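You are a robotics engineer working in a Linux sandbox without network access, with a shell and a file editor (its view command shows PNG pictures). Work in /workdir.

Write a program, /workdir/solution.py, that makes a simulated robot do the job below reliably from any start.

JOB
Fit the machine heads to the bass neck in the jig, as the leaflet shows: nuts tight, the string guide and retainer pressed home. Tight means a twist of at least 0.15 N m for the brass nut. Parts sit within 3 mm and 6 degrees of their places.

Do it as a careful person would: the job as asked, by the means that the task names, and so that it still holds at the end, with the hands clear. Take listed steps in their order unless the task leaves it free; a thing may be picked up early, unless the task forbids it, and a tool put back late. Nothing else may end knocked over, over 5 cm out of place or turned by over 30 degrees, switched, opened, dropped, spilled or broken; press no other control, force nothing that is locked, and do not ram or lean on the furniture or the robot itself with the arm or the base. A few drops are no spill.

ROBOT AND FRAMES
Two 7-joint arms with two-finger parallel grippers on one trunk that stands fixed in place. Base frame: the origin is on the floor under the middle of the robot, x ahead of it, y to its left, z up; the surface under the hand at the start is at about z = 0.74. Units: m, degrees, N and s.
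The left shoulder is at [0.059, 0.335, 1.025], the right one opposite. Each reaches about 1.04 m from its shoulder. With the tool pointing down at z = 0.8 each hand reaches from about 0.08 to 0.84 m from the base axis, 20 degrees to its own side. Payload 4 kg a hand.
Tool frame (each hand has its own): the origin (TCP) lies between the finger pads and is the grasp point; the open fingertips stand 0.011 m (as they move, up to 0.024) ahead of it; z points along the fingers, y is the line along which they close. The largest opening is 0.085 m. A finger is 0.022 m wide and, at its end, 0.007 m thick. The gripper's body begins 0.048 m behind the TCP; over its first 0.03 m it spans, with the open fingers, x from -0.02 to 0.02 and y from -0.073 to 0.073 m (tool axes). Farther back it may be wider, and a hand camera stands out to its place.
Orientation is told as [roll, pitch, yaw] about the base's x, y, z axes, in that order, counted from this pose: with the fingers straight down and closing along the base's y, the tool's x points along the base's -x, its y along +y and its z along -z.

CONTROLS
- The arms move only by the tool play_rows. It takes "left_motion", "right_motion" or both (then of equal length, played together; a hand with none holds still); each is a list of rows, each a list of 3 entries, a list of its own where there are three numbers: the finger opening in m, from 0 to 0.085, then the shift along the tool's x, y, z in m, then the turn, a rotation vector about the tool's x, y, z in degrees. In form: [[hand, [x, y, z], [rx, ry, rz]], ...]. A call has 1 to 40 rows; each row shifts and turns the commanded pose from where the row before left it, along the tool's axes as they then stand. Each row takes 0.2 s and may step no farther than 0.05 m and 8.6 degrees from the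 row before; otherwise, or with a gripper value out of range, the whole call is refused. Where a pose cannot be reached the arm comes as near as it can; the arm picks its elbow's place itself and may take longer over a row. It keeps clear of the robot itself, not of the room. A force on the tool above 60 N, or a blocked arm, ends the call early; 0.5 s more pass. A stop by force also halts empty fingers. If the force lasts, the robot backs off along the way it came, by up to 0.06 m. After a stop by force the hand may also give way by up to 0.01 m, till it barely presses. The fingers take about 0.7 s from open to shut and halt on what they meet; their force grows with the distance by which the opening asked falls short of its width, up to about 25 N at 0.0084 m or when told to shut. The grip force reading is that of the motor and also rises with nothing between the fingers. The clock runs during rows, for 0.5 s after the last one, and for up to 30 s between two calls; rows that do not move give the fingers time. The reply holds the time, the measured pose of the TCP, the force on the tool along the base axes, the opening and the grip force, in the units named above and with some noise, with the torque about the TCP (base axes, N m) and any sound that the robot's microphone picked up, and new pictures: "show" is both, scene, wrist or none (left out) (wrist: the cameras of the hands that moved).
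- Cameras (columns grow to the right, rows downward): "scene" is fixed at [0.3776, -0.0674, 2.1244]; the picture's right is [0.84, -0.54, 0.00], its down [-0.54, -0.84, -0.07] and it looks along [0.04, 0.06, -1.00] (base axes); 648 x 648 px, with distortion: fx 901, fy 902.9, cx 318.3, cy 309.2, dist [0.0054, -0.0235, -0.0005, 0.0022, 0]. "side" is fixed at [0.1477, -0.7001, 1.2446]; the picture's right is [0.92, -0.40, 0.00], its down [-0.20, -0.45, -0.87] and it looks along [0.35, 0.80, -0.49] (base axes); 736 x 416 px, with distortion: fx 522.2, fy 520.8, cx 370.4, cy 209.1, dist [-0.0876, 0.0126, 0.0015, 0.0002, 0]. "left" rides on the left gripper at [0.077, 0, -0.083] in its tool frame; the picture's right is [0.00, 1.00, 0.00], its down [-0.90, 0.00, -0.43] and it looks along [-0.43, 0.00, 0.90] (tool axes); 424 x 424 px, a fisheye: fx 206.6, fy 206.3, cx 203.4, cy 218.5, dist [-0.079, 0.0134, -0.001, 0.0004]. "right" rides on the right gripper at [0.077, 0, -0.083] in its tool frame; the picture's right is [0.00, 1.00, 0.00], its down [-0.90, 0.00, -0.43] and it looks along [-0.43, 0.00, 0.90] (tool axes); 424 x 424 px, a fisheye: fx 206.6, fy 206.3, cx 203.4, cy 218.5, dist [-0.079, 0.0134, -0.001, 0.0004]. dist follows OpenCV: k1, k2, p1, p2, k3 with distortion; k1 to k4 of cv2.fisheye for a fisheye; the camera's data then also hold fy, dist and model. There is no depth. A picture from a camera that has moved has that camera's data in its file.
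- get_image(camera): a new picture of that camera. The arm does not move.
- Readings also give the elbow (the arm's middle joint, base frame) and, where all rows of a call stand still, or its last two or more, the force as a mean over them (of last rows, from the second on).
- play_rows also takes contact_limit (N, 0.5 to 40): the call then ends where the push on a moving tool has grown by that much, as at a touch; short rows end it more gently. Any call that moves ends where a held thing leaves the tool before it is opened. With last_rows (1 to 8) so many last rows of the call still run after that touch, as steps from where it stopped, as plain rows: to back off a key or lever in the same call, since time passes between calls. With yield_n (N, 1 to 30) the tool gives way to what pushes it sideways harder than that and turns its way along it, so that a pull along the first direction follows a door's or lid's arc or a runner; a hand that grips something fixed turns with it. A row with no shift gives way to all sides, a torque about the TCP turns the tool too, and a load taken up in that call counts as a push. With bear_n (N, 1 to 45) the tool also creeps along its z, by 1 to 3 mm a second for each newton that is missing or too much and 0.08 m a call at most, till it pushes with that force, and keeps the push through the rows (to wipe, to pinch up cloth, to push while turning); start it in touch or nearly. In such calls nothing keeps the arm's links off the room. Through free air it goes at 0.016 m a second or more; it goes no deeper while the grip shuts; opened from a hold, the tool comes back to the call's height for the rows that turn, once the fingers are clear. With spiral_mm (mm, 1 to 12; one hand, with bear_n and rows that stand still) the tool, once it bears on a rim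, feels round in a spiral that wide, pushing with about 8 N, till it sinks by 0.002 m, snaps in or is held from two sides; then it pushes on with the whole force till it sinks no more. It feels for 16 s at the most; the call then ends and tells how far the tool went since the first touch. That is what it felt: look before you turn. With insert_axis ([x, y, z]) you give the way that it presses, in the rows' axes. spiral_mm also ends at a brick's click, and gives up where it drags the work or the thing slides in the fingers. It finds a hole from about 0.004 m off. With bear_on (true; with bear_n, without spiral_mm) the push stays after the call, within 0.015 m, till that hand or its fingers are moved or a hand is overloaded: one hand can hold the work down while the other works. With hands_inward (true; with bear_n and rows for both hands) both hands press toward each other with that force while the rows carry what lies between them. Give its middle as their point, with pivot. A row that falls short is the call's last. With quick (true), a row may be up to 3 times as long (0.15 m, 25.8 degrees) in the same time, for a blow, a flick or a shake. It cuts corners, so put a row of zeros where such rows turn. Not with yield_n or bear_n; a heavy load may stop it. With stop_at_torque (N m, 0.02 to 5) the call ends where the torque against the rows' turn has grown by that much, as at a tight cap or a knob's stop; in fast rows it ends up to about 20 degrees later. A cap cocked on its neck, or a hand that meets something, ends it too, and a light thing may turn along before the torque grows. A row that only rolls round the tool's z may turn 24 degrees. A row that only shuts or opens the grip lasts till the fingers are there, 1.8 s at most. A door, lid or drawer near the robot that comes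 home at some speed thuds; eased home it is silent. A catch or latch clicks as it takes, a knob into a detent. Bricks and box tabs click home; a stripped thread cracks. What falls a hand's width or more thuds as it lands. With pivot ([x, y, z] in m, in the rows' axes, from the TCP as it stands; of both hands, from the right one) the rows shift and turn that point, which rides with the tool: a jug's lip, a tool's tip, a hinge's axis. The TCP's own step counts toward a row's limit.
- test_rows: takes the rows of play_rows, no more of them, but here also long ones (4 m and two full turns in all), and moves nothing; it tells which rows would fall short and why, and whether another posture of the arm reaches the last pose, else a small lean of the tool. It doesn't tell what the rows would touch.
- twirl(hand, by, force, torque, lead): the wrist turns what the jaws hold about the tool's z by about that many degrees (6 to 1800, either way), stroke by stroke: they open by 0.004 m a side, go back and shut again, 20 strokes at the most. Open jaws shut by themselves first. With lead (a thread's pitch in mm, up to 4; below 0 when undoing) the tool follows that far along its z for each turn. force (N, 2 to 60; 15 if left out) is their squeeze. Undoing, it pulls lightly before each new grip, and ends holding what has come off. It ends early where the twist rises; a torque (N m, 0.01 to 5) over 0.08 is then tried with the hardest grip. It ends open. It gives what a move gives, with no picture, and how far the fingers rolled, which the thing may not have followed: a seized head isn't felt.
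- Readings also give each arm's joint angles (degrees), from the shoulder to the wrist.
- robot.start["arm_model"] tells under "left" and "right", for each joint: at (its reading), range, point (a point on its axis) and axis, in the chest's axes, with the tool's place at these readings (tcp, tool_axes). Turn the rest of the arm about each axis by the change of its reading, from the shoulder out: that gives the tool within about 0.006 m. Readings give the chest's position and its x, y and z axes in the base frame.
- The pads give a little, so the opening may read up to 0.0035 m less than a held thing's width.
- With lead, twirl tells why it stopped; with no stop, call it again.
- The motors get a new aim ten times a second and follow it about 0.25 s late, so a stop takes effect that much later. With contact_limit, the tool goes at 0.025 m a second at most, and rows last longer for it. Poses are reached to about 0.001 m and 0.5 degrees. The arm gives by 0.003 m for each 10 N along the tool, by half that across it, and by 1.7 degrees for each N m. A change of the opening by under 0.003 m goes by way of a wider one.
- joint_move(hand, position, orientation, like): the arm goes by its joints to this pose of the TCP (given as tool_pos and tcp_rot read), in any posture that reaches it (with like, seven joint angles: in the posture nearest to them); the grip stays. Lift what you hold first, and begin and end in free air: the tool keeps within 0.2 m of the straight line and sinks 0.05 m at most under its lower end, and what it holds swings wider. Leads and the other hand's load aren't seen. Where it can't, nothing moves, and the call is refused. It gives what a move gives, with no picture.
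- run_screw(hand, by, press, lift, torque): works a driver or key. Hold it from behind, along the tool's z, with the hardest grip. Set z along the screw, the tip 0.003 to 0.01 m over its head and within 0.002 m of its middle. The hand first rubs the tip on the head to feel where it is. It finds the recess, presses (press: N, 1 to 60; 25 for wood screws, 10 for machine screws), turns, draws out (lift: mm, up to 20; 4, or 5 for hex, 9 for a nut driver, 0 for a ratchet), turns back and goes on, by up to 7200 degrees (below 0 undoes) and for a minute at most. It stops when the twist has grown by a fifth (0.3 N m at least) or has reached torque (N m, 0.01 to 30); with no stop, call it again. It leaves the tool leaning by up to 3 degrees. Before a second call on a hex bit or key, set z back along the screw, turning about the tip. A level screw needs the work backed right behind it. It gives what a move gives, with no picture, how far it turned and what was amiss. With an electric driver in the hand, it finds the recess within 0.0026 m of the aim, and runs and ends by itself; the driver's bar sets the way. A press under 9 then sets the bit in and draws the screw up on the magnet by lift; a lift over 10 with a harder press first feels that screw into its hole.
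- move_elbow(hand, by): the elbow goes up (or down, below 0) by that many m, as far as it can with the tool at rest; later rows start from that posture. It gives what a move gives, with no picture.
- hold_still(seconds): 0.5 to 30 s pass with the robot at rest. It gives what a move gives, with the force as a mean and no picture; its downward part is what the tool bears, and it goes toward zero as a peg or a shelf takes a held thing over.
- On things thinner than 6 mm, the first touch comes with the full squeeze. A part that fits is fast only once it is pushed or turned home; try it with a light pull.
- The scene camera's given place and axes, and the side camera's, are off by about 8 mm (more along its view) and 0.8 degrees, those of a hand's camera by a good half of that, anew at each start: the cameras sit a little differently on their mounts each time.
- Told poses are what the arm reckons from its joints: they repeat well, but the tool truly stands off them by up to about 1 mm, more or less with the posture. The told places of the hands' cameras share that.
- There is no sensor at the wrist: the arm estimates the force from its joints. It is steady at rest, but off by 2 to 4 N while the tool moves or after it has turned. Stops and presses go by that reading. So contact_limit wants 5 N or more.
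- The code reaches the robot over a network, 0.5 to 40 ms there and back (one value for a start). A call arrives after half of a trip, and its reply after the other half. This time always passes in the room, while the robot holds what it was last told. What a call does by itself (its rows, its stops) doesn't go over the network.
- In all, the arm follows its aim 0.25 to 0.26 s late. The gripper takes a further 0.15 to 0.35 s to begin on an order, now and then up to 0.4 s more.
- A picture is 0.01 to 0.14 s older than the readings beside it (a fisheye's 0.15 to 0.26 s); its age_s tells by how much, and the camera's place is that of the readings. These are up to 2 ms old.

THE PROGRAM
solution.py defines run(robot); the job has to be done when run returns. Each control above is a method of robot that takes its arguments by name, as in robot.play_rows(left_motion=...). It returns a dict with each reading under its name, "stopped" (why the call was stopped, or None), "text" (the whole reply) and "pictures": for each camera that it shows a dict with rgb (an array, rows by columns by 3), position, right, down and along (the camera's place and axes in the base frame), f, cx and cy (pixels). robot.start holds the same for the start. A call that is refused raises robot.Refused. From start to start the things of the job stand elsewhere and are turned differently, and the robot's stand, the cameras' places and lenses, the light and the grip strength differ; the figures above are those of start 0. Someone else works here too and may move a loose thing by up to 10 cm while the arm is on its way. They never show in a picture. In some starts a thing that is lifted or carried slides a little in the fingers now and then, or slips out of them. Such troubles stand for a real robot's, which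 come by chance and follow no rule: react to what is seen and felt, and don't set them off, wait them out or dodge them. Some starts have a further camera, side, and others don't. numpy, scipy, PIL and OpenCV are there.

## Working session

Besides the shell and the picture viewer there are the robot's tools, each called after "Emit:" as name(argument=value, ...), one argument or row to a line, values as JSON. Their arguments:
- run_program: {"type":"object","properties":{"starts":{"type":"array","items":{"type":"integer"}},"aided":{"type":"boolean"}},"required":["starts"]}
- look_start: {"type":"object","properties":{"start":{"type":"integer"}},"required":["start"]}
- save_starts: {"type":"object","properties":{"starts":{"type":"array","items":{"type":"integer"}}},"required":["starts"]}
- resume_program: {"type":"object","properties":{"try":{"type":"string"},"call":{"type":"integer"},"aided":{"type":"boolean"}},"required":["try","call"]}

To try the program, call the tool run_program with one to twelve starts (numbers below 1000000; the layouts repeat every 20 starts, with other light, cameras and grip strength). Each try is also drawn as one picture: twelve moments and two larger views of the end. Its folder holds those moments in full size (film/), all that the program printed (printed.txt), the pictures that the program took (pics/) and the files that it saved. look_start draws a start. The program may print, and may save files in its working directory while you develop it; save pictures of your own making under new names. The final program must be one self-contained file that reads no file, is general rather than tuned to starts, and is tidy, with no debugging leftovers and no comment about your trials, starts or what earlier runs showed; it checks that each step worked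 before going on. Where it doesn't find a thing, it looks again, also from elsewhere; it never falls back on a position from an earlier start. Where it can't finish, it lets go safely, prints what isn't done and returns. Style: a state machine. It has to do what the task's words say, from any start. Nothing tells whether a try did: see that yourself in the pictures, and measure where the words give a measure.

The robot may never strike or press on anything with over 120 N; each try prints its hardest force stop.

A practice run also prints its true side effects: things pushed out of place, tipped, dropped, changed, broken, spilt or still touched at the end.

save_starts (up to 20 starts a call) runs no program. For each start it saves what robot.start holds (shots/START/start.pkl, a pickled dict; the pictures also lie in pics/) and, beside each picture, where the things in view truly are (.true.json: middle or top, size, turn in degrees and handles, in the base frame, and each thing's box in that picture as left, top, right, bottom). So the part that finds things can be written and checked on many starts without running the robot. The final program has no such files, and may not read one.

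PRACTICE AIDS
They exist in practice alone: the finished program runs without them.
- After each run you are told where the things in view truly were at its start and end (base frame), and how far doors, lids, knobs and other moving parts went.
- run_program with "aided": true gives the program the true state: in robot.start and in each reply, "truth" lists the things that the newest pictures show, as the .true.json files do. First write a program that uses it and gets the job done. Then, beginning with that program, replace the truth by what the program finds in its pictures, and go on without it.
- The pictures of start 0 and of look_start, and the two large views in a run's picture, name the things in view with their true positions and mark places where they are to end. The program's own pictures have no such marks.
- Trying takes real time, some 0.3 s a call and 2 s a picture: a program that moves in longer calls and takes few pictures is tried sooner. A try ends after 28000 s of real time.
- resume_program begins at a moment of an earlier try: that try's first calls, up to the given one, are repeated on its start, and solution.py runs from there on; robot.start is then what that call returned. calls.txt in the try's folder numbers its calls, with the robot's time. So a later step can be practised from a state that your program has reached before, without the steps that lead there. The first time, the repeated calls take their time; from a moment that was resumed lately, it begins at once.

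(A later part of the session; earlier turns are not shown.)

```bash
cd /workdir && cat src/50_arm.py src/60_plan.py
```

```text
# ---------------------------------------------------------------- the arms

TOOL_AXES = np.diag([-1.0, 1.0, -1.0])
ROWS_PER_CALL = 40
ROW_TURN = 8.2
EASY_POSTURE = [0, 25, -35, 80, 15, 78, 120]
SQUEEZE = 9.0


class Rig:
    """The robot with its newest readings."""

    def __init__(self, robot):
        self.robot = robot
        self.readings = dict(robot.start)

    def call(self, control, **arguments):
        reply = getattr(self.robot, control)(**arguments)
        self.readings.update(reply)
        return reply


class Arm:
    """One arm with its gripper and camera. `aim` follows the pose that the robot was last told."""

    def __init__(self, rig, name):
        self.rig = rig
        self.name = name
        self.side = 1 if name == "left" else -1
        self.parking = pose(500, 540 * self.side, 330, 60 * self.side)
        self.calibrated = False
        self.aim = self.hand
        self.asked_opening = min(WIDE_OPEN, self.opening)
        start = rig.robot.start
        self.mount = inverse(self.hand) @ told_camera_pose(start["pictures"][name])
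        model = start["arm_model"][name]
        chest = frame(np.transpose(start["chest axes"]), np.multiply(start["chest position"], 1000) - BENCH_ORIGIN)
        joints = apply(chest, np.multiply([*model["point"], model["tcp"]], 1000))[[1, 3, 5, 7]]
        self.shoulder = joints[0]
        self.upper_arm, self.forearm, self.wrist_length = np.linalg.norm(np.diff(joints, axis=0), axis=1)

    def reading(self, name):
        return np.asarray(self.rig.readings[f"{self.name}_{name}"], float)

    @property
    def hand(self):
        roll, pitch, yaw = self.reading("tcp_rot")
        return pose(*(self.reading("tool_pos") * 1000 - BENCH_ORIGIN), yaw, pitch, roll)

    @property
    def opening(self):
        return float(self.reading("grip_width")) * 1000

    # What the arm can reach

    def posture(self, hand):
        """For a hand pose, with the elbow up and a little out: the reach left over, the bend of the
        wrist, and how far the last joint is wound from its stop."""
        line = apply(hand, (0, 0, self.wrist_length)) - self.shoulder
        span, way = np.linalg.norm(line), unit(line)
        spare = self.upper_arm + self.forearm - span
        along = min((span ** 2 + self.upper_arm ** 2 - self.forearm ** 2) / (2 * span), self.upper_arm)
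        outward = self.side * unit(np.cross((0, 0, 1), way))
        bulge = unit(self.side * np.cross(way, outward) + 0.45 * outward)
        forearm = hand[:3, :3].T @ unit(line - along * way - np.sqrt(self.upper_arm ** 2 - along ** 2) * bulge)
        winding = self.side * -np.degrees(np.arctan2(forearm[1], forearm[0]))
        return spare, np.degrees(np.arccos(-forearm[2])), (winding + 15) % 360 - 15

    def strain(self, hand):
        """How awkward a hand pose is: 0 when easy, infinite when out of reach."""
        spare, bend, winding = self.posture(hand)
        least_winding = np.interp(spare, (20, 100), (15, -10))
        if spare < 6 or spare > 470 or bend > 108 or not least_winding < winding < 335:
            return np.inf
        return max(0, 35 - spare) / 10 + max(0, 30 - winding, winding - 300) / 15

    # Motion

    def path(self, start, end, stride):
        """Hand poses from start to end, the last joint going the way round that it can."""
        yaw = wrap(yaw_of(end) - yaw_of(start))
        wound = self.side * (self.posture(end)[2] - self._winding(start))
        if abs(yaw) > 10 or apart(start, end) > 40:
            yaw += 360 * round((wound - yaw) / 360)
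        leans = [turn_vector(pose(yaw=-yaw_of(p))[:3, :3] @ p[:3, :3]) for p in (start, end)]
        shift = end[:3, 3] - start[:3, 3]
        angle = np.hypot(yaw, np.linalg.norm(leans[1] - leans[0]))
        count = int(max(np.linalg.norm(shift) / stride, angle / ROW_TURN)) + 1
        pace = np.ones(count) if count < 3 else np.r_[0.35, 0.65, np.ones(count - 2), 0.65, 0.35]
        return [frame(pose(yaw=yaw_of(start) + share * yaw)[:3, :3] @ turn(leans[0] + share * (leans[1] - leans[0])),
                      start[:3, 3] + share * shift) for share in np.cumsum(pace) / pace.sum()]

    def _winding(self, hand):
        """The winding at a pose; near the present one it is read from the joint."""
        reckoned = self.posture(hand)[2]
        if apart(hand, self.hand) > 20 or abs(wrap(yaw_of(hand) - yaw_of(self.hand))) > 20:
            return reckoned
        return 180 - self.reading("joint angles")[6]

    def _rows(self, goals, stride):
        rows, here = [], self.aim
        for goal in goals:
            for there in self.path(here, goal, stride):
                step = inverse(here) @ there
                rows.append([self.asked_opening / 1000, (TOOL_AXES @ step[:3, 3] / 1000).tolist(),
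                             (TOOL_AXES @ turn_vector(step[:3, :3])).tolist()])
                here = there
        return rows

    def _still_rows(self, count):
        return [[self.asked_opening / 1000, [0.0] * 3, [0.0] * 3] for _ in range(count)]

    def _play(self, rows, **options):
        """Play rows; gives the reason if they were stopped."""
        for first in range(0, len(rows), ROWS_PER_CALL):
            motion = {f"{self.name}_motion": rows[first:first + ROWS_PER_CALL]}
            stopped = self.rig.call("play_rows", **motion, **options)["stopped"]
            if stopped:
                return stopped
        return None

    def move(self, *goals, stride=35.0, opening=None):
        """Go through the goals in free air."""
        if opening is not None:
            self.asked_opening = float(opening)
        stopped = self._play(self._rows(goals, stride) + self._still_rows(1))
        miss = change_between(goals[-1], self.hand)
        if stopped or np.linalg.norm(miss[:3]) > 5 or np.linalg.norm(miss[3:]) > 2:
            self.aim = self.hand
            raise Setback(f"the {self.name} hand fell short of its goal ({stopped or 'out of reach'})")
        self.aim = nudged(goals[-1], 0.3 * miss)

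    def rise(self, height, stride=20.0):
        """Come straight up out of a contact, after which the told pose is only roughly known."""
        stopped = self._play(self._rows([raised(self.aim, height)], stride) + self._still_rows(1))
        self.aim = self.hand
        if stopped:
            raise Setback(f"the {self.name} hand could not rise ({stopped})")

    def park(self):
        """Go high and out to the side, and undo there any twist that the shoulder has got into."""
        if apart(self.hand, self.parking) > 50:
            self.move(at_height(self.aim, max(self.aim[2, 3], 130)), at_height(self.aim, 200), self.parking, stride=48)
        swing, lift = self.reading("joint angles")[:2]
        if lift < 0 or abs(swing) > 100:
            self.rig.call("joint_move", hand=self.name, position=((self.parking[:3, 3] + BENCH_ORIGIN) / 1000).tolist(),
                          orientation=[0.0, 0.0, float(yaw_of(self.parking))], like=EASY_POSTURE)
            self.aim = self.hand

    def home_in(self, goal, tolerance=0.3):
        """Go to the goal and work off what the friction in the joints leaves."""
        self.move(goal, stride=12)
        for _ in range(6):
            if apart(goal, self.hand) < tolerance:
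                break
            self.aim = nudged(self.aim, 0.3 * change_between(self.aim, self.hand))
            self.move(goal)

    def feel_to(self, goal, limit=6.0, stride=1.5):
        """Go to the goal unless something is touched on the way; gives whether it was."""
        start = self.aim
        if not self._play(self._rows([goal], stride), contact_limit=limit):
            self.aim = goal
            return False
        way = change_between(start, goal)
        self.aim = nudged(start, way * (change_between(start, self.hand)[:3] @ way[:3]) / (way[:3] @ way[:3] + 1e-9))
        return True

    def ease_off(self, height):
        """Come up a little out of a touch."""
        self._play(self._rows([raised(self.aim, height)], 2))
        self.aim = raised(self.aim, height)

    def press(self, force, rows=6, **options):
        """Push along the fingers with a force."""
        self._play(self._still_rows(rows), bear_n=force, **options)
        self.aim = self.hand

    def grip(self, opening):
        self.asked_opening = float(np.clip(opening, 0, WIDE_OPEN))
        self._play(self._still_rows(2))

    def holds(self, width):
        """Whether the fingers are squeezing something of about that width."""
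        return self.asked_opening < width - 3 and abs(self.opening - width) < min(4.2, width / 2)

    def roll(self, angle, step=24.0, sink=0.0):
        """Turn clockwise about the fingers, advancing along them by `sink`; gives the reason if stopped."""
        count = int(np.ceil(abs(angle) / step))
        stopped = self._play([[self.asked_opening / 1000, [0.0, 0.0, sink / count / 1000], [0.0, 0.0, angle / count]]] * count)
        self.aim = self.hand if stopped else self.aim @ pose(z=-sink, yaw=-angle)
        return stopped

    def twist(self):
        """The torque about the vertical at rest. It has an offset that depends on the arm's posture."""
        readings = []
        for _ in range(4):
            self.rig.call("hold_still", seconds=0.5)
            readings.append(self.reading("moment")[2])
        return np.mean(readings)

    def look(self):
        picture = self.rig.call("get_image", camera=self.name)["pictures"][self.name]
        return View(picture, self.hand, self.mount, self.opening)


# ---------------------------------------------------------------- how the parts are handled

@dataclass
class Grip:
    """A way to hold a part: a point of it, the hand's yaws about it, the width there, how far the
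    fingertips may reach past the point (best first) and the gap on each side of the open fingers."""
    point: tuple
    yaws: range
    width: float
    bites: tuple
    gap: float
    cost: float = 0.0


@dataclass
class Handling:
    """A part first meets its seat `entry` mm over it, may be let go `slack` mm over it, and fits it at
    `seat_yaws`. It goes there straight from a tilt of up to `direct_tilt`, and when set down it comes to
    rest upright from a tilt of up to `righting_tilt`."""
    grips: list
    entry: float
    slack: float
    seat_yaws: range
    direct_tilt: float
    righting_tilt: float


HANDLING = {
    HEAD: Handling([Grip((0, 0, 11), range(0, 360, 180), 28, (4.5, 3), 8),
                    Grip((0, 0, 30), range(0, 360, 15), 13.6, (8, 4), 8, cost=2)], 5, 3.5, range(1), 12, 16),
    NECK: Handling([Grip((x, 0, 15), range(0, 360, 180), 47.5, (11, 8), 12, cost=abs(x - 188) / 10)
                    for x in (188, 170, 206)], 43.5, 3.5, range(1), 30, 5),
    WASHER: Handling([Grip((0, 0, 1), range(0, 360, 15), 24.8, (2.5, 1.5, 0.5), 5.5)],
                     28.5, 6, range(0, 360, 30), 12, 60),
    NUT: Handling([Grip((0, 0, 4), range(30, 360, 60), 21, (4.5, 2.6, 1, -1.5), 6.5),
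                   Grip((0, 0, 4), range(0, 360, 60), 24, (4.5, 2.6, 1, -1.5), 6.5, cost=2)],
                  27, 9.5, range(0, 360, 30), 12, 45),
    GUIDE: Handling([Grip((0, 0, 7), range(90, 360, 180), 5.3, (3.5,), 8),
                     Grip((0, 0, 6), range(0, 360, 180), 44, (3, 1, 0), 7, cost=2)],
                    6, 3.8, range(0, 360, 180), 12, 17),
    RETAINER: Handling([Grip((0, 0, 16), range(0, 360, 15), 16.8, (3.8, 2, 0), 6.5)],
                       8, 6.9, range(0, 360, 30), 100, 100),
}


@dataclass
class Pick:
    """`grasp` is the hand's pose in the part's frame."""
    cost: float
    arm: Arm
    grasp: np.ndarray
    width: float
    opening: float


@dataclass
class Move:
    cost: float
    pick: Pick
    target: np.ndarray


# ---------------------------------------------------------------- planning

CLEAR_HEIGHT = 82.0
MOST_LEAN = 62.0
MOST_COST = 16.0


class Planner:
    """Chooses hand poses that the arms can reach and that keep clear of what is on the bench."""

    def __init__(self, bench):
        self.bench = bench
        self.tried_picks = []

    def room(self, hand, opening, things):
        """The least distance of the gripper from the bench top, the wall and some things."""
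        gripper = gripper_shape(round(opening))
        points, own = apply(hand, gripper.points), inverse(hand)
        room = min([points[:, 2].min()] + [LEAFLET.shape.high[0] - apply(inverse(leaflet.place), points)[:, 0].max()
                                           for leaflet in self.bench.all(LEAFLET)])
        for thing in things:
            distance = thing.distance(points).min()
            if 0 < distance < 30:
                distance = min(distance, gripper.distance(apply(own @ thing.place, thing.kind.shape.points)).min())
            room = min(room, distance - (3 if thing.kind is LEAFLET else 0))
            if room <= 0:
                break
        return room

    def crowding(self, pick, part, others):
        """The cost of coming down on a part and closing the fingers; infinite if something is in the way."""
        hand, room = part.place @ pick.grasp, np.inf
        for height, opening in [(2, pick.opening), (2, pick.width), (14, pick.opening), (30, pick.opening)]:
            room = min(room, self.room(raised(hand, height), opening, others + [part] * (opening > pick.width)))
            if room < 1.8:
                return np.inf
        points = apply(hand, gripper_shape(round(pick.opening)).points)
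        return 1.5 * max(0, 3.3 - room) + 2 * (self.bench.read(self.bench.clutter, points) > points[:, 2] + 2).any()

    @staticmethod
    def awkwardness(arm, hand):
        strain = max(arm.strain(hand), arm.strain(at_height(hand, max(hand[2, 3], CLEAR_HEIGHT + 35))))
        return strain + tilt_of(hand) / 15 + max(0, -arm.side * hand[1, 3]) / 250

    def picks(self, part, arms):
        """All ways to take hold of a part that an arm can reach, cheapest first; the first arm is preferred."""
        picks = []
        for grip, arm, pitch in product(HANDLING[part.kind].grips, arms, range(-180, 180, 15)):
            for yaw in grip.yaws if part.kind.small or pitch == 0 else ():
                centred = pose(*grip.point, yaw, pitch)
                hand = part.place @ centred @ pose(z=tip_depth(grip.width))
                cost = self.awkwardness(arm, hand) if tilt_of(hand) < MOST_LEAN else np.inf
                if cost > MOST_COST:
                    continue
                cost += grip.cost + 0.6 * arms.index(arm) + abs(arm.posture(hand)[2] - arm.posture(arm.aim)[2]) / 400
                cost += sum(1.5 for tried in self.tried_picks
                            if apart(tried, hand) < 20 and np.linalg.norm(change_between(tried, hand)) < 20)
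                for bite, side, narrow in product(grip.bites, (0, -4, 4, -8, 8), (False, True)):
                    extra = 0.4 * (grip.bites[0] - bite) + 0.2 * abs(side) + 0.03 * side ** 2 + 0.8 * narrow
                    grasp = centred @ frame(np.eye(3), (side, 0, tip_depth(grip.width) - bite))
                    picks.append(Pick(cost + extra, arm, grasp, grip.width, grip.width + grip.gap * (2 - narrow)))
        return sorted(picks, key=lambda pick: pick.cost)

    def best_move(self, part, arms, targets):
        """The cheapest way to take a part to one of the poses that `targets` gives, with costs, for a pick."""
        best = Move(MOST_COST, None, None)
        around = self.bench.near(part.middle, 170 + part.kind.shape.radius, part)
        for pick in self.picks(part, arms):
            if pick.cost >= best.cost:
                break
            so_far = pick.cost + self.crowding(pick, part, around)
            if so_far >= best.cost:
                continue
            moves = []
            for cost, target in targets(pick):
                spin = abs(pick.arm.posture(target @ pick.grasp)[2] - pick.arm.posture(part.place @ pick.grasp)[2])
                if part.kind.small or spin < 120:
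                    cost += so_far + self.awkwardness(pick.arm, target @ pick.grasp) + spin / 400
                    moves.append(Move(cost, pick, target))
            for move in sorted(moves, key=lambda move: move.cost):
                if move.cost < best.cost:
                    others = self.bench.near(move.target[:3, 3], 170 + part.kind.shape.radius, part)
                    move.cost += self.crowding(pick, Thing(part.kind, move.target), others)
                    best = min(best, move, key=lambda move: move.cost)
        return best if best.pick else None

    def move_to_seat(self, part, arms, seat):
        """The move's target is the pose over the seat at which the part may be let go."""
        handling = HANDLING[part.kind]
        if tilt_of(part.place) > handling.direct_tilt:
            return None
        targets = [(0, seat @ pose(z=handling.slack, yaw=yaw)) for yaw in handling.seat_yaws]
        return self.best_move(part, arms, lambda pick: targets)

    def move_aside(self, part, arms, reserved):
        """A move that sets a part down as upright as can be, on a free spot away from the reserved places."""
        spot = self.bench.free_spot(part, reserved)
        most_tilt = max(HANDLING[part.kind].righting_tilt, tilt_of(part.place) - 95)

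        def targets(pick):
            for yaw, pitch in product((30, 90, 150), range(-60, 61, 15)):
                place = pose(yaw=yaw * pick.arm.side, pitch=pitch) @ inverse(pick.grasp)
                if tilt_of(place) < most_tilt:
                    lowest = apply(place, part.kind.shape.points)[:, 2].min()
                    yield 2.5 * (tilt_of(place) / most_tilt) ** 2, pose(*spot, -lowest) @ at_origin(place)

        def at_origin(place):
            return pose(*-apply(place, part.kind.shape.middle)[:2]) @ place

        return self.best_move(part, arms, targets)

    def shift_neck(self, neck, arms, reserved):
        """A move that slides the neck along its cradle, off the reserved places."""
        others = reserved + [thing for thing in self.bench.things if thing.kind.small]
        places = [(abs(shift) / 20, neck.place @ pose(shift)) for shift in (20, -20, 35, -35, 50, -50, 70, -70)]
        targets = [(cost, place) for cost, place in places if all(Thing(NECK, place).gap_to(other) > 6 for other in others)]
        return self.best_move(neck, arms, lambda pick: targets)

    def pick_cost(self, part, arms, others):
        least = MOST_COST
        for pick in self.picks(part, arms):
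            if pick.cost < least:
                least = min(least, pick.cost + self.crowding(pick, part, others))
        return least

    def way_out(self, part):
        """The shortest level shift after which a part can be lifted past whatever hangs over it."""
        points = apply(part.place, part.kind.shape.points)
        column = np.concatenate([points + (0, 0, height) for height in range(3, 60, 8)])
        others = self.bench.near(part.middle, 60 + part.kind.shape.radius, part)
        shifts = [apply(pose(yaw=yaw), (length, 0, 0)) for length in (8, 16, 26, 40) for yaw in range(0, 360, 45)]
        for shift, gap in [(np.zeros(3), -1.5)] + [(shift, 2) for shift in shifts]:
            if all(other.distance(column + shift).min() > gap for other in others):
                return shift
        return np.zeros(3)

    @staticmethod
    def work_pose(arms, place, yaw, stroke=0.0):
        """The arm and the upright hand pose at a place, at the yaw give or take sixths of a turn, from which
        a clockwise stroke comes easiest."""
        options = []
        for arm, sixth in product(arms, range(6)):
            hands = [pose(*place[:3, 3], yaw + 60 * sixth - turned) for turned in np.linspace(0, stroke, 13)]
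            winding = np.array([arm.posture(hand)[2] for hand in hands])
            cost = max(arm.strain(raised(hand, 20)) for hand in hands) + np.abs(winding - 165).max() / 100
            options.append((cost + 0.6 * arms.index(arm), arm, hands[0]))
        return min(options, key=lambda option: option[0])[1:]

    def viewpoints(self, arm, point, sides, height, yaw=None, others=()):
        """Hand poses that put the camera at a height over a point and to its sides, near a yaw if possible."""
        wanted = yaw_of(arm.aim) if yaw is None else yaw
        options = []
        for yaw, pitch, lift in product(wanted + np.arange(-180, 180, 20), (0, -20, -40), (0, 40, 90)):
            hands = [pose(*point[:2], height + lift, yaw) @ pose(2.5 * pitch - 25, side, 0, 0, pitch)
                     @ pose(*-CAMERA_IN_HAND) for side in sides]
            cost = max(map(arm.strain, hands)) + abs(yaw - wanted) / 90 - pitch / 15 + lift / 25
            options.append((cost, [at_height(hand, max(hand[2, 3], CLEAR_HEIGHT + 25)) for hand in hands]))
        obstacles = self.bench.all(LEAFLET) + list(others)
        for cost, hands in sorted(options, key=lambda option: option[0]):
            if cost < np.inf and all(self.room(hand, WIDE_OPEN, obstacles) > 15 for hand in hands):
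                return sorted(hands, key=lambda hand: apart(hand, arm.aim))
        return []

    def route(self, arm, goal, load=()):
        """Poses that lead up, over the parts and round the leaflet, and down to the goal. `load` are points
        of a held part in the hand's frame."""
        points = np.concatenate([gripper_shape(round(arm.opening)).points, gripper_shape(WIDE_OPEN).points, *load])[::3]
        straight = [arm.aim] + arm.path(arm.aim, goal, 20)
        height = CLEAR_HEIGHT - min(apply(at_height(hand, 0), points)[:, 2].min() for hand in straight)
        detours = product(range(0, 301, 30), (0, 50, 100, 160), (len(straight) // 2, 0, -1))
        for lift, pull, where in sorted(detours, key=lambda detour: 3 * detour[0] + detour[1]):
            corners = [arm.aim] + [pose(-pull) @ straight[where]] * (pull > 0) + [goal]
            corners = [at_height(hand, max(hand[2, 3], height + lift)) for hand in corners]
            swept = np.concatenate([apply(hand, points) for leg in zip(corners, corners[1:]) for hand in arm.path(*leg, 20)])
            if all(leaflet.distance(swept).min() > 12 for leaflet in self.bench.all(LEAFLET)):
                return corners + [goal]
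        raise Setback("there is no way past the leaflet")
```

```bash
cd /workdir && cat src/70_job.py
```

```text
# ---------------------------------------------------------------- the job

@dataclass(eq=False)
class Seat:
    """Where a part belongs, in the frame of the jig or of the neck."""
    kind: Kind
    base: Kind
    offset: np.ndarray
    part: Thing = None
    fastened: bool = False
    done: bool = False
    tries: int = 0


def seats_in_order():
    return ([Seat(HEAD, JIG, pose(x, y, PLATE_TOP, 90 * np.sign(y))) for x, y in POSTS]
            + [Seat(NECK, JIG, pose(z=PLATE_TOP + GEARBOX_HEIGHT))]
            + [Seat(WASHER, NECK, pose(x, y, HEADSTOCK_TOP)) for x, y in POSTS]
            + [Seat(NUT, NECK, pose(x, y, HEADSTOCK_TOP + 1.5)) for x, y in POSTS]
            + [Seat(GUIDE, NECK, pose(SLOT_X, 0, 19)), Seat(RETAINER, NECK, pose(PIN_HOLE_X, 0, 7))])


class State(Enum):
    CHOOSE = auto()
    ORIENT = auto()
    CALIBRATE = auto()
    SURVEY = auto()
    SEARCH = auto()
    LOCATE = auto()
    PLAN = auto()
    PICK = auto()
    SET_ASIDE = auto()
    FIT = auto()
    CHECK = auto()
    TIGHTEN = auto()
    PRESS = auto()
    RECOVER = auto()
    FINISH = auto()
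    END = auto()


FASTENING = {NUT: State.TIGHTEN, GUIDE: State.PRESS, RETAINER: State.PRESS}
SURE_SCORE = {JIG: 0.15, LEAFLET: 0.12, BOARD: 0.15, NECK: 0.2, HEAD: 0.2, WASHER: 0.3, NUT: 0.22, GUIDE: 0.28,
              RETAINER: 0.22}
MOST_TRIES = 18
NUT_WIDTH = 21.0
NUT_OPENING = 33.0
TIGHT_TWIST = 0.15
STROKE = 240.0
PRESS_FORCE = 32.0
PROBES = [(0, 0)] + [apply(pose(yaw=yaw), (reach, 0, 0))[:2]
                     for reach, yaws in ((1.1, (0, 180, 90, 270)), (2.2, range(0, 360, 45))) for yaw in yaws]


class Assembly:
    """The state machine. Each state is the method of its name and gives the next state."""

    def __init__(self, robot):
        self.rig = Rig(robot)
        self.arms = [Arm(self.rig, "right"), Arm(self.rig, "left")]
        self.bench = Bench()
        self.planner = Planner(self.bench)
        self.seats = seats_in_order()
        self.seat = self.seats[0]
        self.surveys = []
        self.part = None
        self.obstacle = None
        self.clearing = False
        self.move = None
        self.grasp = None
        self.setbacks_in_a_row = 0

    def run(self):
        state = State.CHOOSE
        while state is not State.END:
            try:
                state = getattr(self, state.name.lower())()
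                self.setbacks_in_a_row = 0
            except (Setback, self.rig.robot.Refused) as setback:
                print(f"{state.name.lower()}: {setback}")
                self.setbacks_in_a_row += 1
                state = State.RECOVER if self.setbacks_in_a_row < 5 else State.FINISH

    # What is known

    def place_of(self, seat):
        return self.bench.one(seat.base).place @ seat.offset

    def loose_parts(self):
        seated = [seat.part for seat in self.seats]
        return [thing for thing in self.bench.things if thing.kind in HANDLING and thing not in seated]

    def missing(self, kind):
        return sum(seat.kind is kind for seat in self.seats) - len(self.bench.all(kind))

    def reserved(self):
        return [Thing(seat.kind, self.place_of(seat)) for seat in self.seats if seat.base is JIG and not seat.part]

    def forget(self, thing):
        self.bench.things = [other for other in self.bench.things if other is not thing]

    def in_the_way(self, thing):
        """Whether a loose part lies where the present one is to go, or would be hard to get at afterwards."""
        fitted = Thing(self.seat.kind, self.place_of(self.seat))
        gap = thing.gap_to(fitted)
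        if not thing.kind.small:
            return gap < 4
        if gap > 25 or self.seat.base is NECK and thing.middle[2] < fitted.place[2, 3]:
            return False
        others = [other for other in self.bench.near(thing.middle, 170, thing) if other.kind is not NECK]
        before, after = (self.planner.pick_cost(thing, self.arms, around) for around in (others, others + [fitted]))
        return gap < 2 or after > before + (5 if thing.kind is RETAINER else 1)

    # Moving and looking

    @property
    def arm(self):
        return self.arms[0]

    def use(self, arm):
        """Make an arm the working one and get the other out of its way."""
        self.arms.sort(key=lambda other: other is not arm)
        self.arms[1].park()
        return arm

    def travel(self, arm, goal, opening):
        """Take an empty hand to a goal; its fingers move only once they are clear of everything."""
        first, *rest = self.planner.route(arm, goal)
        if first[2, 3] > arm.aim[2, 3] + 10:
            arm.move(first)
        arm.move(*rest, opening=opening)

    def carry(self, goal):
        load = apply(inverse(self.grasp), self.part.kind.shape.points)
        self.arm.move(*self.planner.route(self.arm, goal, [load]), stride=25 if self.part.kind.small else 15)
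        self.confirm_hold()

    def confirm_hold(self):
        if not self.arm.holds(self.move.pick.width):
            raise Setback(f"the {self.part.kind.name} is not in the fingers")

    def let_go(self):
        self.part.place, self.grasp = self.arm.hand @ inverse(self.grasp), None
        self.arm.grip(self.move.pick.opening)
        self.withdraw()

    def withdraw(self):
        self.arm.rise(max(10, CLEAR_HEIGHT + 25 - self.arm.hand[2, 3]))

    def set_down(self, place):
        self.carry(raised(place @ self.grasp, 10))
        self.arm.feel_to(raised(place @ self.grasp, -3))
        self.let_go()

    def look_from(self, arm, hands):
        views = []
        for hand in hands:
            self.travel(arm, hand, WIDE_OPEN)
            views.append(arm.look())
        return views

    def look_at(self, point, sides=(-70, 70), height=190, yaw=None, arms=None):
        """Pictures of a place, by the working arm unless the place is well on the other's side."""
        for arm in arms or sorted(self.arms, key=lambda arm: arm.side * point[1] < -170):
            hands = self.planner.viewpoints(arm, point, sides, height, yaw)
            if hands:
                return self.without_leaflet(self.look_from(self.use(arm), hands))
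        return []

    def without_leaflet(self, views):
        for view, leaflet in product(views, self.bench.all(LEAFLET)):
            view.leave_out(leaflet)
        return views

    def refit(self, thing, views, spread, reach=3.0, about=None):
        """Correct a thing's pose if the pictures show it there; gives whether they do."""
        others = self.bench.near(thing.middle, 60 + thing.kind.marker.radius, thing)
        sighting = refine(thing.kind, thing.place, views, spread, reach, others, about)
        seen = sighting.match > 0.25 and (sighting.contrast > 0.3 or not thing.kind.small)
        if seen:
            thing.place = sighting.place
        return seen

    def add_large(self, kind, views, floors=(0,)):
        sighting = self.bench.find_large(kind, views, floors)
        if sighting.score > SURE_SCORE[kind]:
            self.bench.things.append(Thing(kind, sighting.place))

    # The states

    def choose(self):
        """Decide what comes next."""
        self.seat = next((seat for seat in self.seats if not seat.done), None)
        if self.seat is None or self.seat.tries >= MOST_TRIES:
            return State.FINISH
        self.seat.tries += 1
        kind = self.seat.kind
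        if not self.bench.one(JIG):
            return State.ORIENT
        if not all(arm.calibrated for arm in self.arms):
            return State.CALIBRATE
        if self.seat.part:
            self.part = self.seat.part
            return State.CHECK if self.seat.fastened else FASTENING[kind]
        loose = sorted(self.loose_parts(), key=lambda part: apart(part.place, self.place_of(self.seat)))
        self.part = next((part for part in loose if part.kind is kind), None)
        if self.part is None or kind is NECK and NECK not in self.surveys:
            return State.SURVEY if self.surveys.count(kind) < 5 else State.FINISH
        obstacles = [part for part in loose if part is not self.part and (part is self.obstacle or self.in_the_way(part))]
        self.part = self.obstacle if self.obstacle in obstacles else (obstacles + [self.part])[0]
        self.clearing, self.obstacle = bool(obstacles), None
        return State.LOCATE

    def orient(self):
        """Find the jig, and the leaflet behind it, from high above."""
        attempt = self.seat.tries - 1
        arm = self.use(self.arms[attempt > 0])
        x = 480 + 50 * wrap(attempt // 2, 3)
        views = self.look_from(arm, [pose(x, arm.side * y, 310, arm.side * 10, -8) for y in (300, 100, -90)])
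        self.bench.things.clear()
        self.add_large(JIG, views)
        self.add_large(LEAFLET, views)
        return State.CHOOSE

    def calibrate(self):
        """Learn how a camera sits on its hand from pictures taken all round the jig."""
        arm, jig = min(self.arms, key=lambda arm: arm.calibrated), self.bench.one(JIG)
        views = [view for yaw, height in ((0, 245), (70, 190), (140, 245), (210, 190))
                 for view in self.look_at(jig.place[:3, 3], (0,), height, arm.side * yaw, [arm])]
        place, mount, match = fit_mount(views, jig.place, arm.mount)
        if len(views) < 3 or match < 0.3:
            self.forget(jig)
            raise Setback("the jig does not look right from nearby")
        jig.place, arm.mount, arm.calibrated = place, mount, True
        return State.CHOOSE

    def survey(self):
        """Go over the whole bench, from other places each time, and bring the list of parts up to date."""
        shift, yaw = 50 * wrap(len(self.surveys), 3), 20 + 45 * (len(self.surveys) % 4)
        self.surveys.append(self.seat.kind)
        views, origin = [], self.bench.one(JIG).place[:3, 3] + (shift / 2, shift, 0)
        for column, y in enumerate((280, 100, -80, -260, -440)[::self.arm.side]):
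            for x in (-130, 0, 130)[::(-1) ** column]:
                arm = max(self.arms, key=lambda arm: arm.side * (origin[1] + y))
                hands = self.planner.viewpoints(arm, origin + (x, y, 0), (0,), 230, arm.side * yaw)
                views += self.look_from(self.use(arm), hands)
        for leaflet in self.bench.all(LEAFLET):
            self.refit(leaflet, views, (8, 8, 0, 0, 0, 2), 8)
        self.take_stock(self.without_leaflet(views))
        return State.CHOOSE

    def take_stock(self, views):
        bench = self.bench
        if not bench.one(BOARD):
            self.add_large(BOARD, views)
            for board in bench.all(BOARD):
                board.place = max(board.place, board.place @ pose(yaw=180),
                                  key=lambda place: sum(contrast_of(WASHER, place @ rib, views) for rib in RIBS))
        for part in self.loose_parts():
            sighting = bench.locate(part.kind, nearest_views(views, part.middle, 3), part.middle, 8, part)
            part.place = sighting.place
            if sighting.score < LEAST_SCORE or part.kind is NECK:
                self.forget(part)
        if self.missing(NECK):
            self.add_large(NECK, views, NECK_FLOORS)
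        if bench.one(NECK) and not bench.one(CRADLE):
            bench.things.append(Thing(CRADLE, pose(*bench.one(NECK).place[:2, 3], 0, yaw_of(bench.one(NECK).place))))
        bench.chart(views)
        for kind in HANDLING:
            if kind.small and self.missing(kind) > 0:
                bench.things += [Thing(kind, found.place) for found in bench.find_small(kind, views, self.missing(kind))]
        bench.chart(views)

    def search(self):
        """Look for the part all round the place where it was last."""
        kind, last = self.part.kind, self.part.middle
        self.forget(self.part)
        views = self.look_at(last, (-85, 85), 210)
        views += self.look_at(last, (-85, 85), 210, yaw_of(self.arm.aim) + 90 * self.arm.side)
        if kind is NECK:
            self.add_large(NECK, views, NECK_FLOORS)
            return State.CHOOSE
        found = [Thing(kind, sighting.place) for sighting in self.bench.find_small(kind, views, 1)
                 if sighting.score > SURE_SCORE[kind]]
        self.bench.things += found
        return State.CHOOSE if found else State.SURVEY

    def locate(self):
        """Measure from two sides how the part lies now."""
        part = self.part
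        sighting = self.bench.locate(part.kind, self.look_at(part.middle), part.middle, 14, part)
        if sighting.score < SURE_SCORE[part.kind]:
            print(f"locate: the {part.kind.name} is not where it was seen")
            return State.SEARCH
        part.place = sighting.place
        return State.PLAN

    def plan(self):
        """Work out the way to the seat; failing that, or for a part in the way, to a free spot."""
        part, planner, seat = self.part, self.planner, self.place_of(self.seat)
        arms = [arm for arm in self.arms if part.kind.small or arm.side * part.place[1, 0] >= 0]
        self.move = None if self.clearing else planner.move_to_seat(part, arms, seat)
        if self.move is None:
            self.clearing = True
            self.move = (planner.move_aside if part.kind.small else planner.shift_neck)(part, arms, self.reserved())
        if self.move is None:
            self.obstacle = min((other for other in self.loose_parts() if other is not part and other.gap_to(part) < 40),
                                key=part.gap_to, default=None)
            raise Setback(f"there is no room to take hold of the {part.kind.name}")
        return State.PICK

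    def pick(self):
        """Take hold of the part, after a last look at it between the open fingers."""
        part, pick = self.part, self.move.pick
        arm = self.use(pick.arm)
        self.travel(arm, raised(part.place @ pick.grasp, 62 if part.kind is HEAD else 36), pick.opening)
        if not self.refit(part, self.without_leaflet([arm.look()]), (0.7, 0.7, 0, 0, 0, 30 / part.kind.shape.radius)):
            raise Setback(f"the {part.kind.name} is no longer between the fingers")
        goal = part.place @ pick.grasp
        self.planner.tried_picks.append(goal)
        touch_down = self.planner.room(goal, pick.width, self.bench.near(part.middle, 30, part)) < 1
        if arm.feel_to(raised(goal, 12), stride=5):
            raise Setback(f"the hand met something over the {part.kind.name}")
        arm.home_in(raised(goal, 12))
        if arm.feel_to(raised(goal, -2.5 * touch_down), stride=2):
            if arm.hand[2, 3] > goal[2, 3] + 3:
                raise Setback(f"the fingers met something beside the {part.kind.name}")
            arm.ease_off(0.7)
        self.grasp = inverse(part.place) @ at_height(goal, arm.hand[2, 3])
        arm.grip(pick.width - SQUEEZE)
        self.confirm_hold()
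        lifted = raised(arm.aim, 3)
        freed = pose(*self.planner.way_out(part)) @ lifted
        arm.move(lifted, freed, raised(freed, 15), stride=6)
        self.confirm_hold()
        return State.SET_ASIDE if self.clearing else State.FIT

    def set_aside(self):
        self.set_down(self.move.target)
        return State.SEARCH

    def fit(self):
        """Bring the part over its seat, see how both stand, and feel it in."""
        arm, part, seat, handling = self.arm, self.part, self.seat, HANDLING[self.part.kind]
        turned = pose(yaw=yaw_of(self.move.target) - yaw_of(self.place_of(seat)))
        self.carry(raised(self.place_of(seat) @ turned @ self.grasp, handling.entry + 9))
        self.sight_over_seat()
        goal, height = self.place_of(seat) @ turned @ self.grasp, handling.entry + 4
        for probe in PROBES:
            aim = pose(*probe) @ goal
            arm.home_in(raised(aim, height))
            arm.feel_to(raised(aim, -2.5), stride=2)
            self.confirm_hold()
            height = arm.hand[2, 3] - goal[2, 3]
            if height < handling.slack:
                self.let_go()
                return State.CHECK
            arm.ease_off(2)
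            height += 2
        raise Setback(f"the {part.kind.name} does not go into its seat")

    def sight_over_seat(self):
        """See how the part lies in the hand and where its seat is. The neck takes the other hand's camera."""
        (arm, helper), part, origin = self.arms, self.part, self.part.place
        place = arm.hand @ inverse(self.grasp)
        if part.kind.small:
            views, spread, reach = [arm.look()], (0.6, 0.4, 2, 1, 5, 1), 5
        else:
            gripper = Thing(Kind("gripper", gripper_shape(WIDE_OPEN), "black"), arm.hand)
            hands = self.planner.viewpoints(helper, apply(place, (-50, 0, 0)), (-55, 55), 240, others=[gripper])
            views, spread, reach = self.look_from(helper, hands), (2, 1, 3, 1.5, 3, 1), 12
            helper.park()
        part.place = place
        grip_point = apply(arm.hand, (0, 0, 5 - tip_depth(arm.opening)))
        self.refit(part, self.without_leaflet(views), spread, reach, pose(*grip_point, yaw_of(arm.hand)))
        self.refit(self.bench.one(self.seat.base), views, (0.5, 0.5, 0, 0, 0, 0.1))
        self.grasp, part.place = inverse(part.place) @ arm.hand, origin

    def check(self):
        """Look whether the part sits in its seat."""
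        seat, part, kind = self.seat, self.part, self.seat.kind
        views = self.look_at(apply(self.place_of(seat), kind.marker.middle))
        sighting = self.sight_in_seat(views)
        error = change_between(self.place_of(seat), sighting.place)
        unfastened = kind in FASTENING and not seat.fastened
        seat.part, seat.fastened = None, False
        if sighting.score < 0.7 * SURE_SCORE[kind]:
            print(f"check: the {kind.name} is not in its seat")
            return State.SEARCH
        part.place = sighting.place
        if np.hypot(*error[:2]) > 2.5 or error[2] > 2.2 + unfastened * HANDLING[kind].slack or tilt_of(part.place) > 6 + 8 * unfastened:
            raise Setback(f"the {kind.name} does not sit right")
        seat.part, seat.done = part, not unfastened
        return State.CHOOSE

    def sight_in_seat(self, views):
        kind, place = self.seat.kind, self.place_of(self.seat)
        heights = np.arange(0, HANDLING[kind].slack + 5, 3.3)
        guesses = [place @ pose(z=height, yaw=yaw) for height in heights for yaw in ((0, 20, 40) if kind is NUT else (0,))]
        return best_fit(kind, views, guesses, [place[2, 3]], self.bench.near(place[:3, 3], 90, self.part))

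    def tighten(self):
        """Run the nut down stroke by stroke, then turn with the hardest grip till the twist is enough."""
        axis = raised(self.place_of(self.seat), tip_depth(NUT_OPENING))
        arm, start = self.planner.work_pose(self.arms, axis, yaw_of(self.part.place) + 30, STROKE)
        self.travel(self.use(arm), raised(start, 20), NUT_OPENING)
        self.refit(self.bench.one(NECK), self.without_leaflet([arm.look()]), (0.5, 0.5, 0, 0, 0, 0.1))
        start[:2, 3] = self.place_of(self.seat)[:2, 3]
        arm.home_in(raised(start, 8))
        if not arm.feel_to(raised(start, -7), stride=1) or arm.hand[2, 3] > start[2, 3] + 2:
            raise Setback("the fingers do not find the headstock beside the nut")
        start = at_height(start, arm.hand[2, 3] + 2.8)
        self.run_down(start)
        self.seat.fastened = any(self.final_turn(start) >= TIGHT_TWIST for _ in range(3))
        self.withdraw()
        if not self.seat.fastened:
            raise Setback("the nut is not tight yet")
        return State.CHECK

    def run_down(self, start):
        """Turn the nut until it stands and the fingers ride over its corners."""
        arm = self.arm
        for stroke in range(16):
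            sink = 2.0 if stroke < 3 else 0.7
            arm.home_in(raised(start, sink), tolerance=0.7)
            arm.grip(NUT_WIDTH - SQUEEZE)
            if not arm.holds(NUT_WIDTH + 1):
                break
            widths = []
            for angle in (STROKE - 40, 20, 20):
                arm.roll(angle, sink=sink * angle / STROKE)
                widths.append(arm.opening)
            arm.grip(NUT_OPENING)
            arm.roll(-STROKE, sink=-sink)
            if np.ptp(widths) > 0.9:
                return
        self.seat.fastened = True
        raise Setback("the nut does not run down its thread")

    def final_turn(self, start):
        """Turn slowly till the nut forces the shut fingers apart, twice; gives the twist that it then bears."""
        arm = self.arm
        arm.home_in(start)
        arm.grip(0)
        arm.roll(70, step=3)
        turned, least = 70, arm.opening
        while turned < STROKE - 5 and not (least < NUT_WIDTH + 1 and arm.opening > least + 0.8):
            arm.roll(5, step=2.5)
            turned, least = turned + 5, min(least, arm.opening)
        loaded = arm.twist()
        arm.grip(NUT_OPENING)
        twist = loaded - arm.twist()
        arm.roll(-turned)
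        return twist

    def press(self):
        """Press the part home with the shut fingertips."""
        kind = self.seat.kind
        top = raised(self.place_of(self.seat), kind.shape.high[2] + tip_depth(0))
        arm, goal = self.planner.work_pose(self.arms, top, yaw_of(top) + 90)
        self.travel(self.use(arm), raised(goal, HANDLING[kind].slack + 12), 0)
        arm.home_in(raised(goal, HANDLING[kind].slack + 5))
        arm.feel_to(raised(goal, -3))
        arm.press(PRESS_FORCE, rows=10)
        self.withdraw()
        self.seat.fastened = True
        return State.CHECK

    def recover(self):
        """Get the hand empty and clear: a held part goes back where it came from, or else straight down."""
        arm = self.arm
        if self.grasp is None:
            arm.grip(max(arm.asked_opening, arm.opening + 6))
            self.withdraw()
            return State.CHOOSE
        self.arms[1].park()
        if not arm.holds(arm.opening):
            self.let_go()
        elif self.setbacks_in_a_row == 1 and apart(arm.hand, self.part.place @ self.grasp) > 5:
            self.set_down(self.part.place)
        else:
            arm.feel_to(at_height(arm.aim, 15), stride=3)
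            self.let_go()
        at_seat = not self.clearing and apart(self.part.place, self.place_of(self.seat)) < 25
        return State.CHECK if at_seat else State.SEARCH

    def finish(self):
        """Take the hands clear and say what is left to do."""
        for arm in self.arms:
            try:
                arm.park()
            except (Setback, self.rig.robot.Refused) as setback:
                print(f"finish: {setback}")
        left = [seat.kind.name for seat in self.seats if not seat.done]
        print(f"Not done: {', '.join(left)}." if left else "All parts are fitted.")
        return State.END


def run(robot):
    Assembly(robot).run()
```

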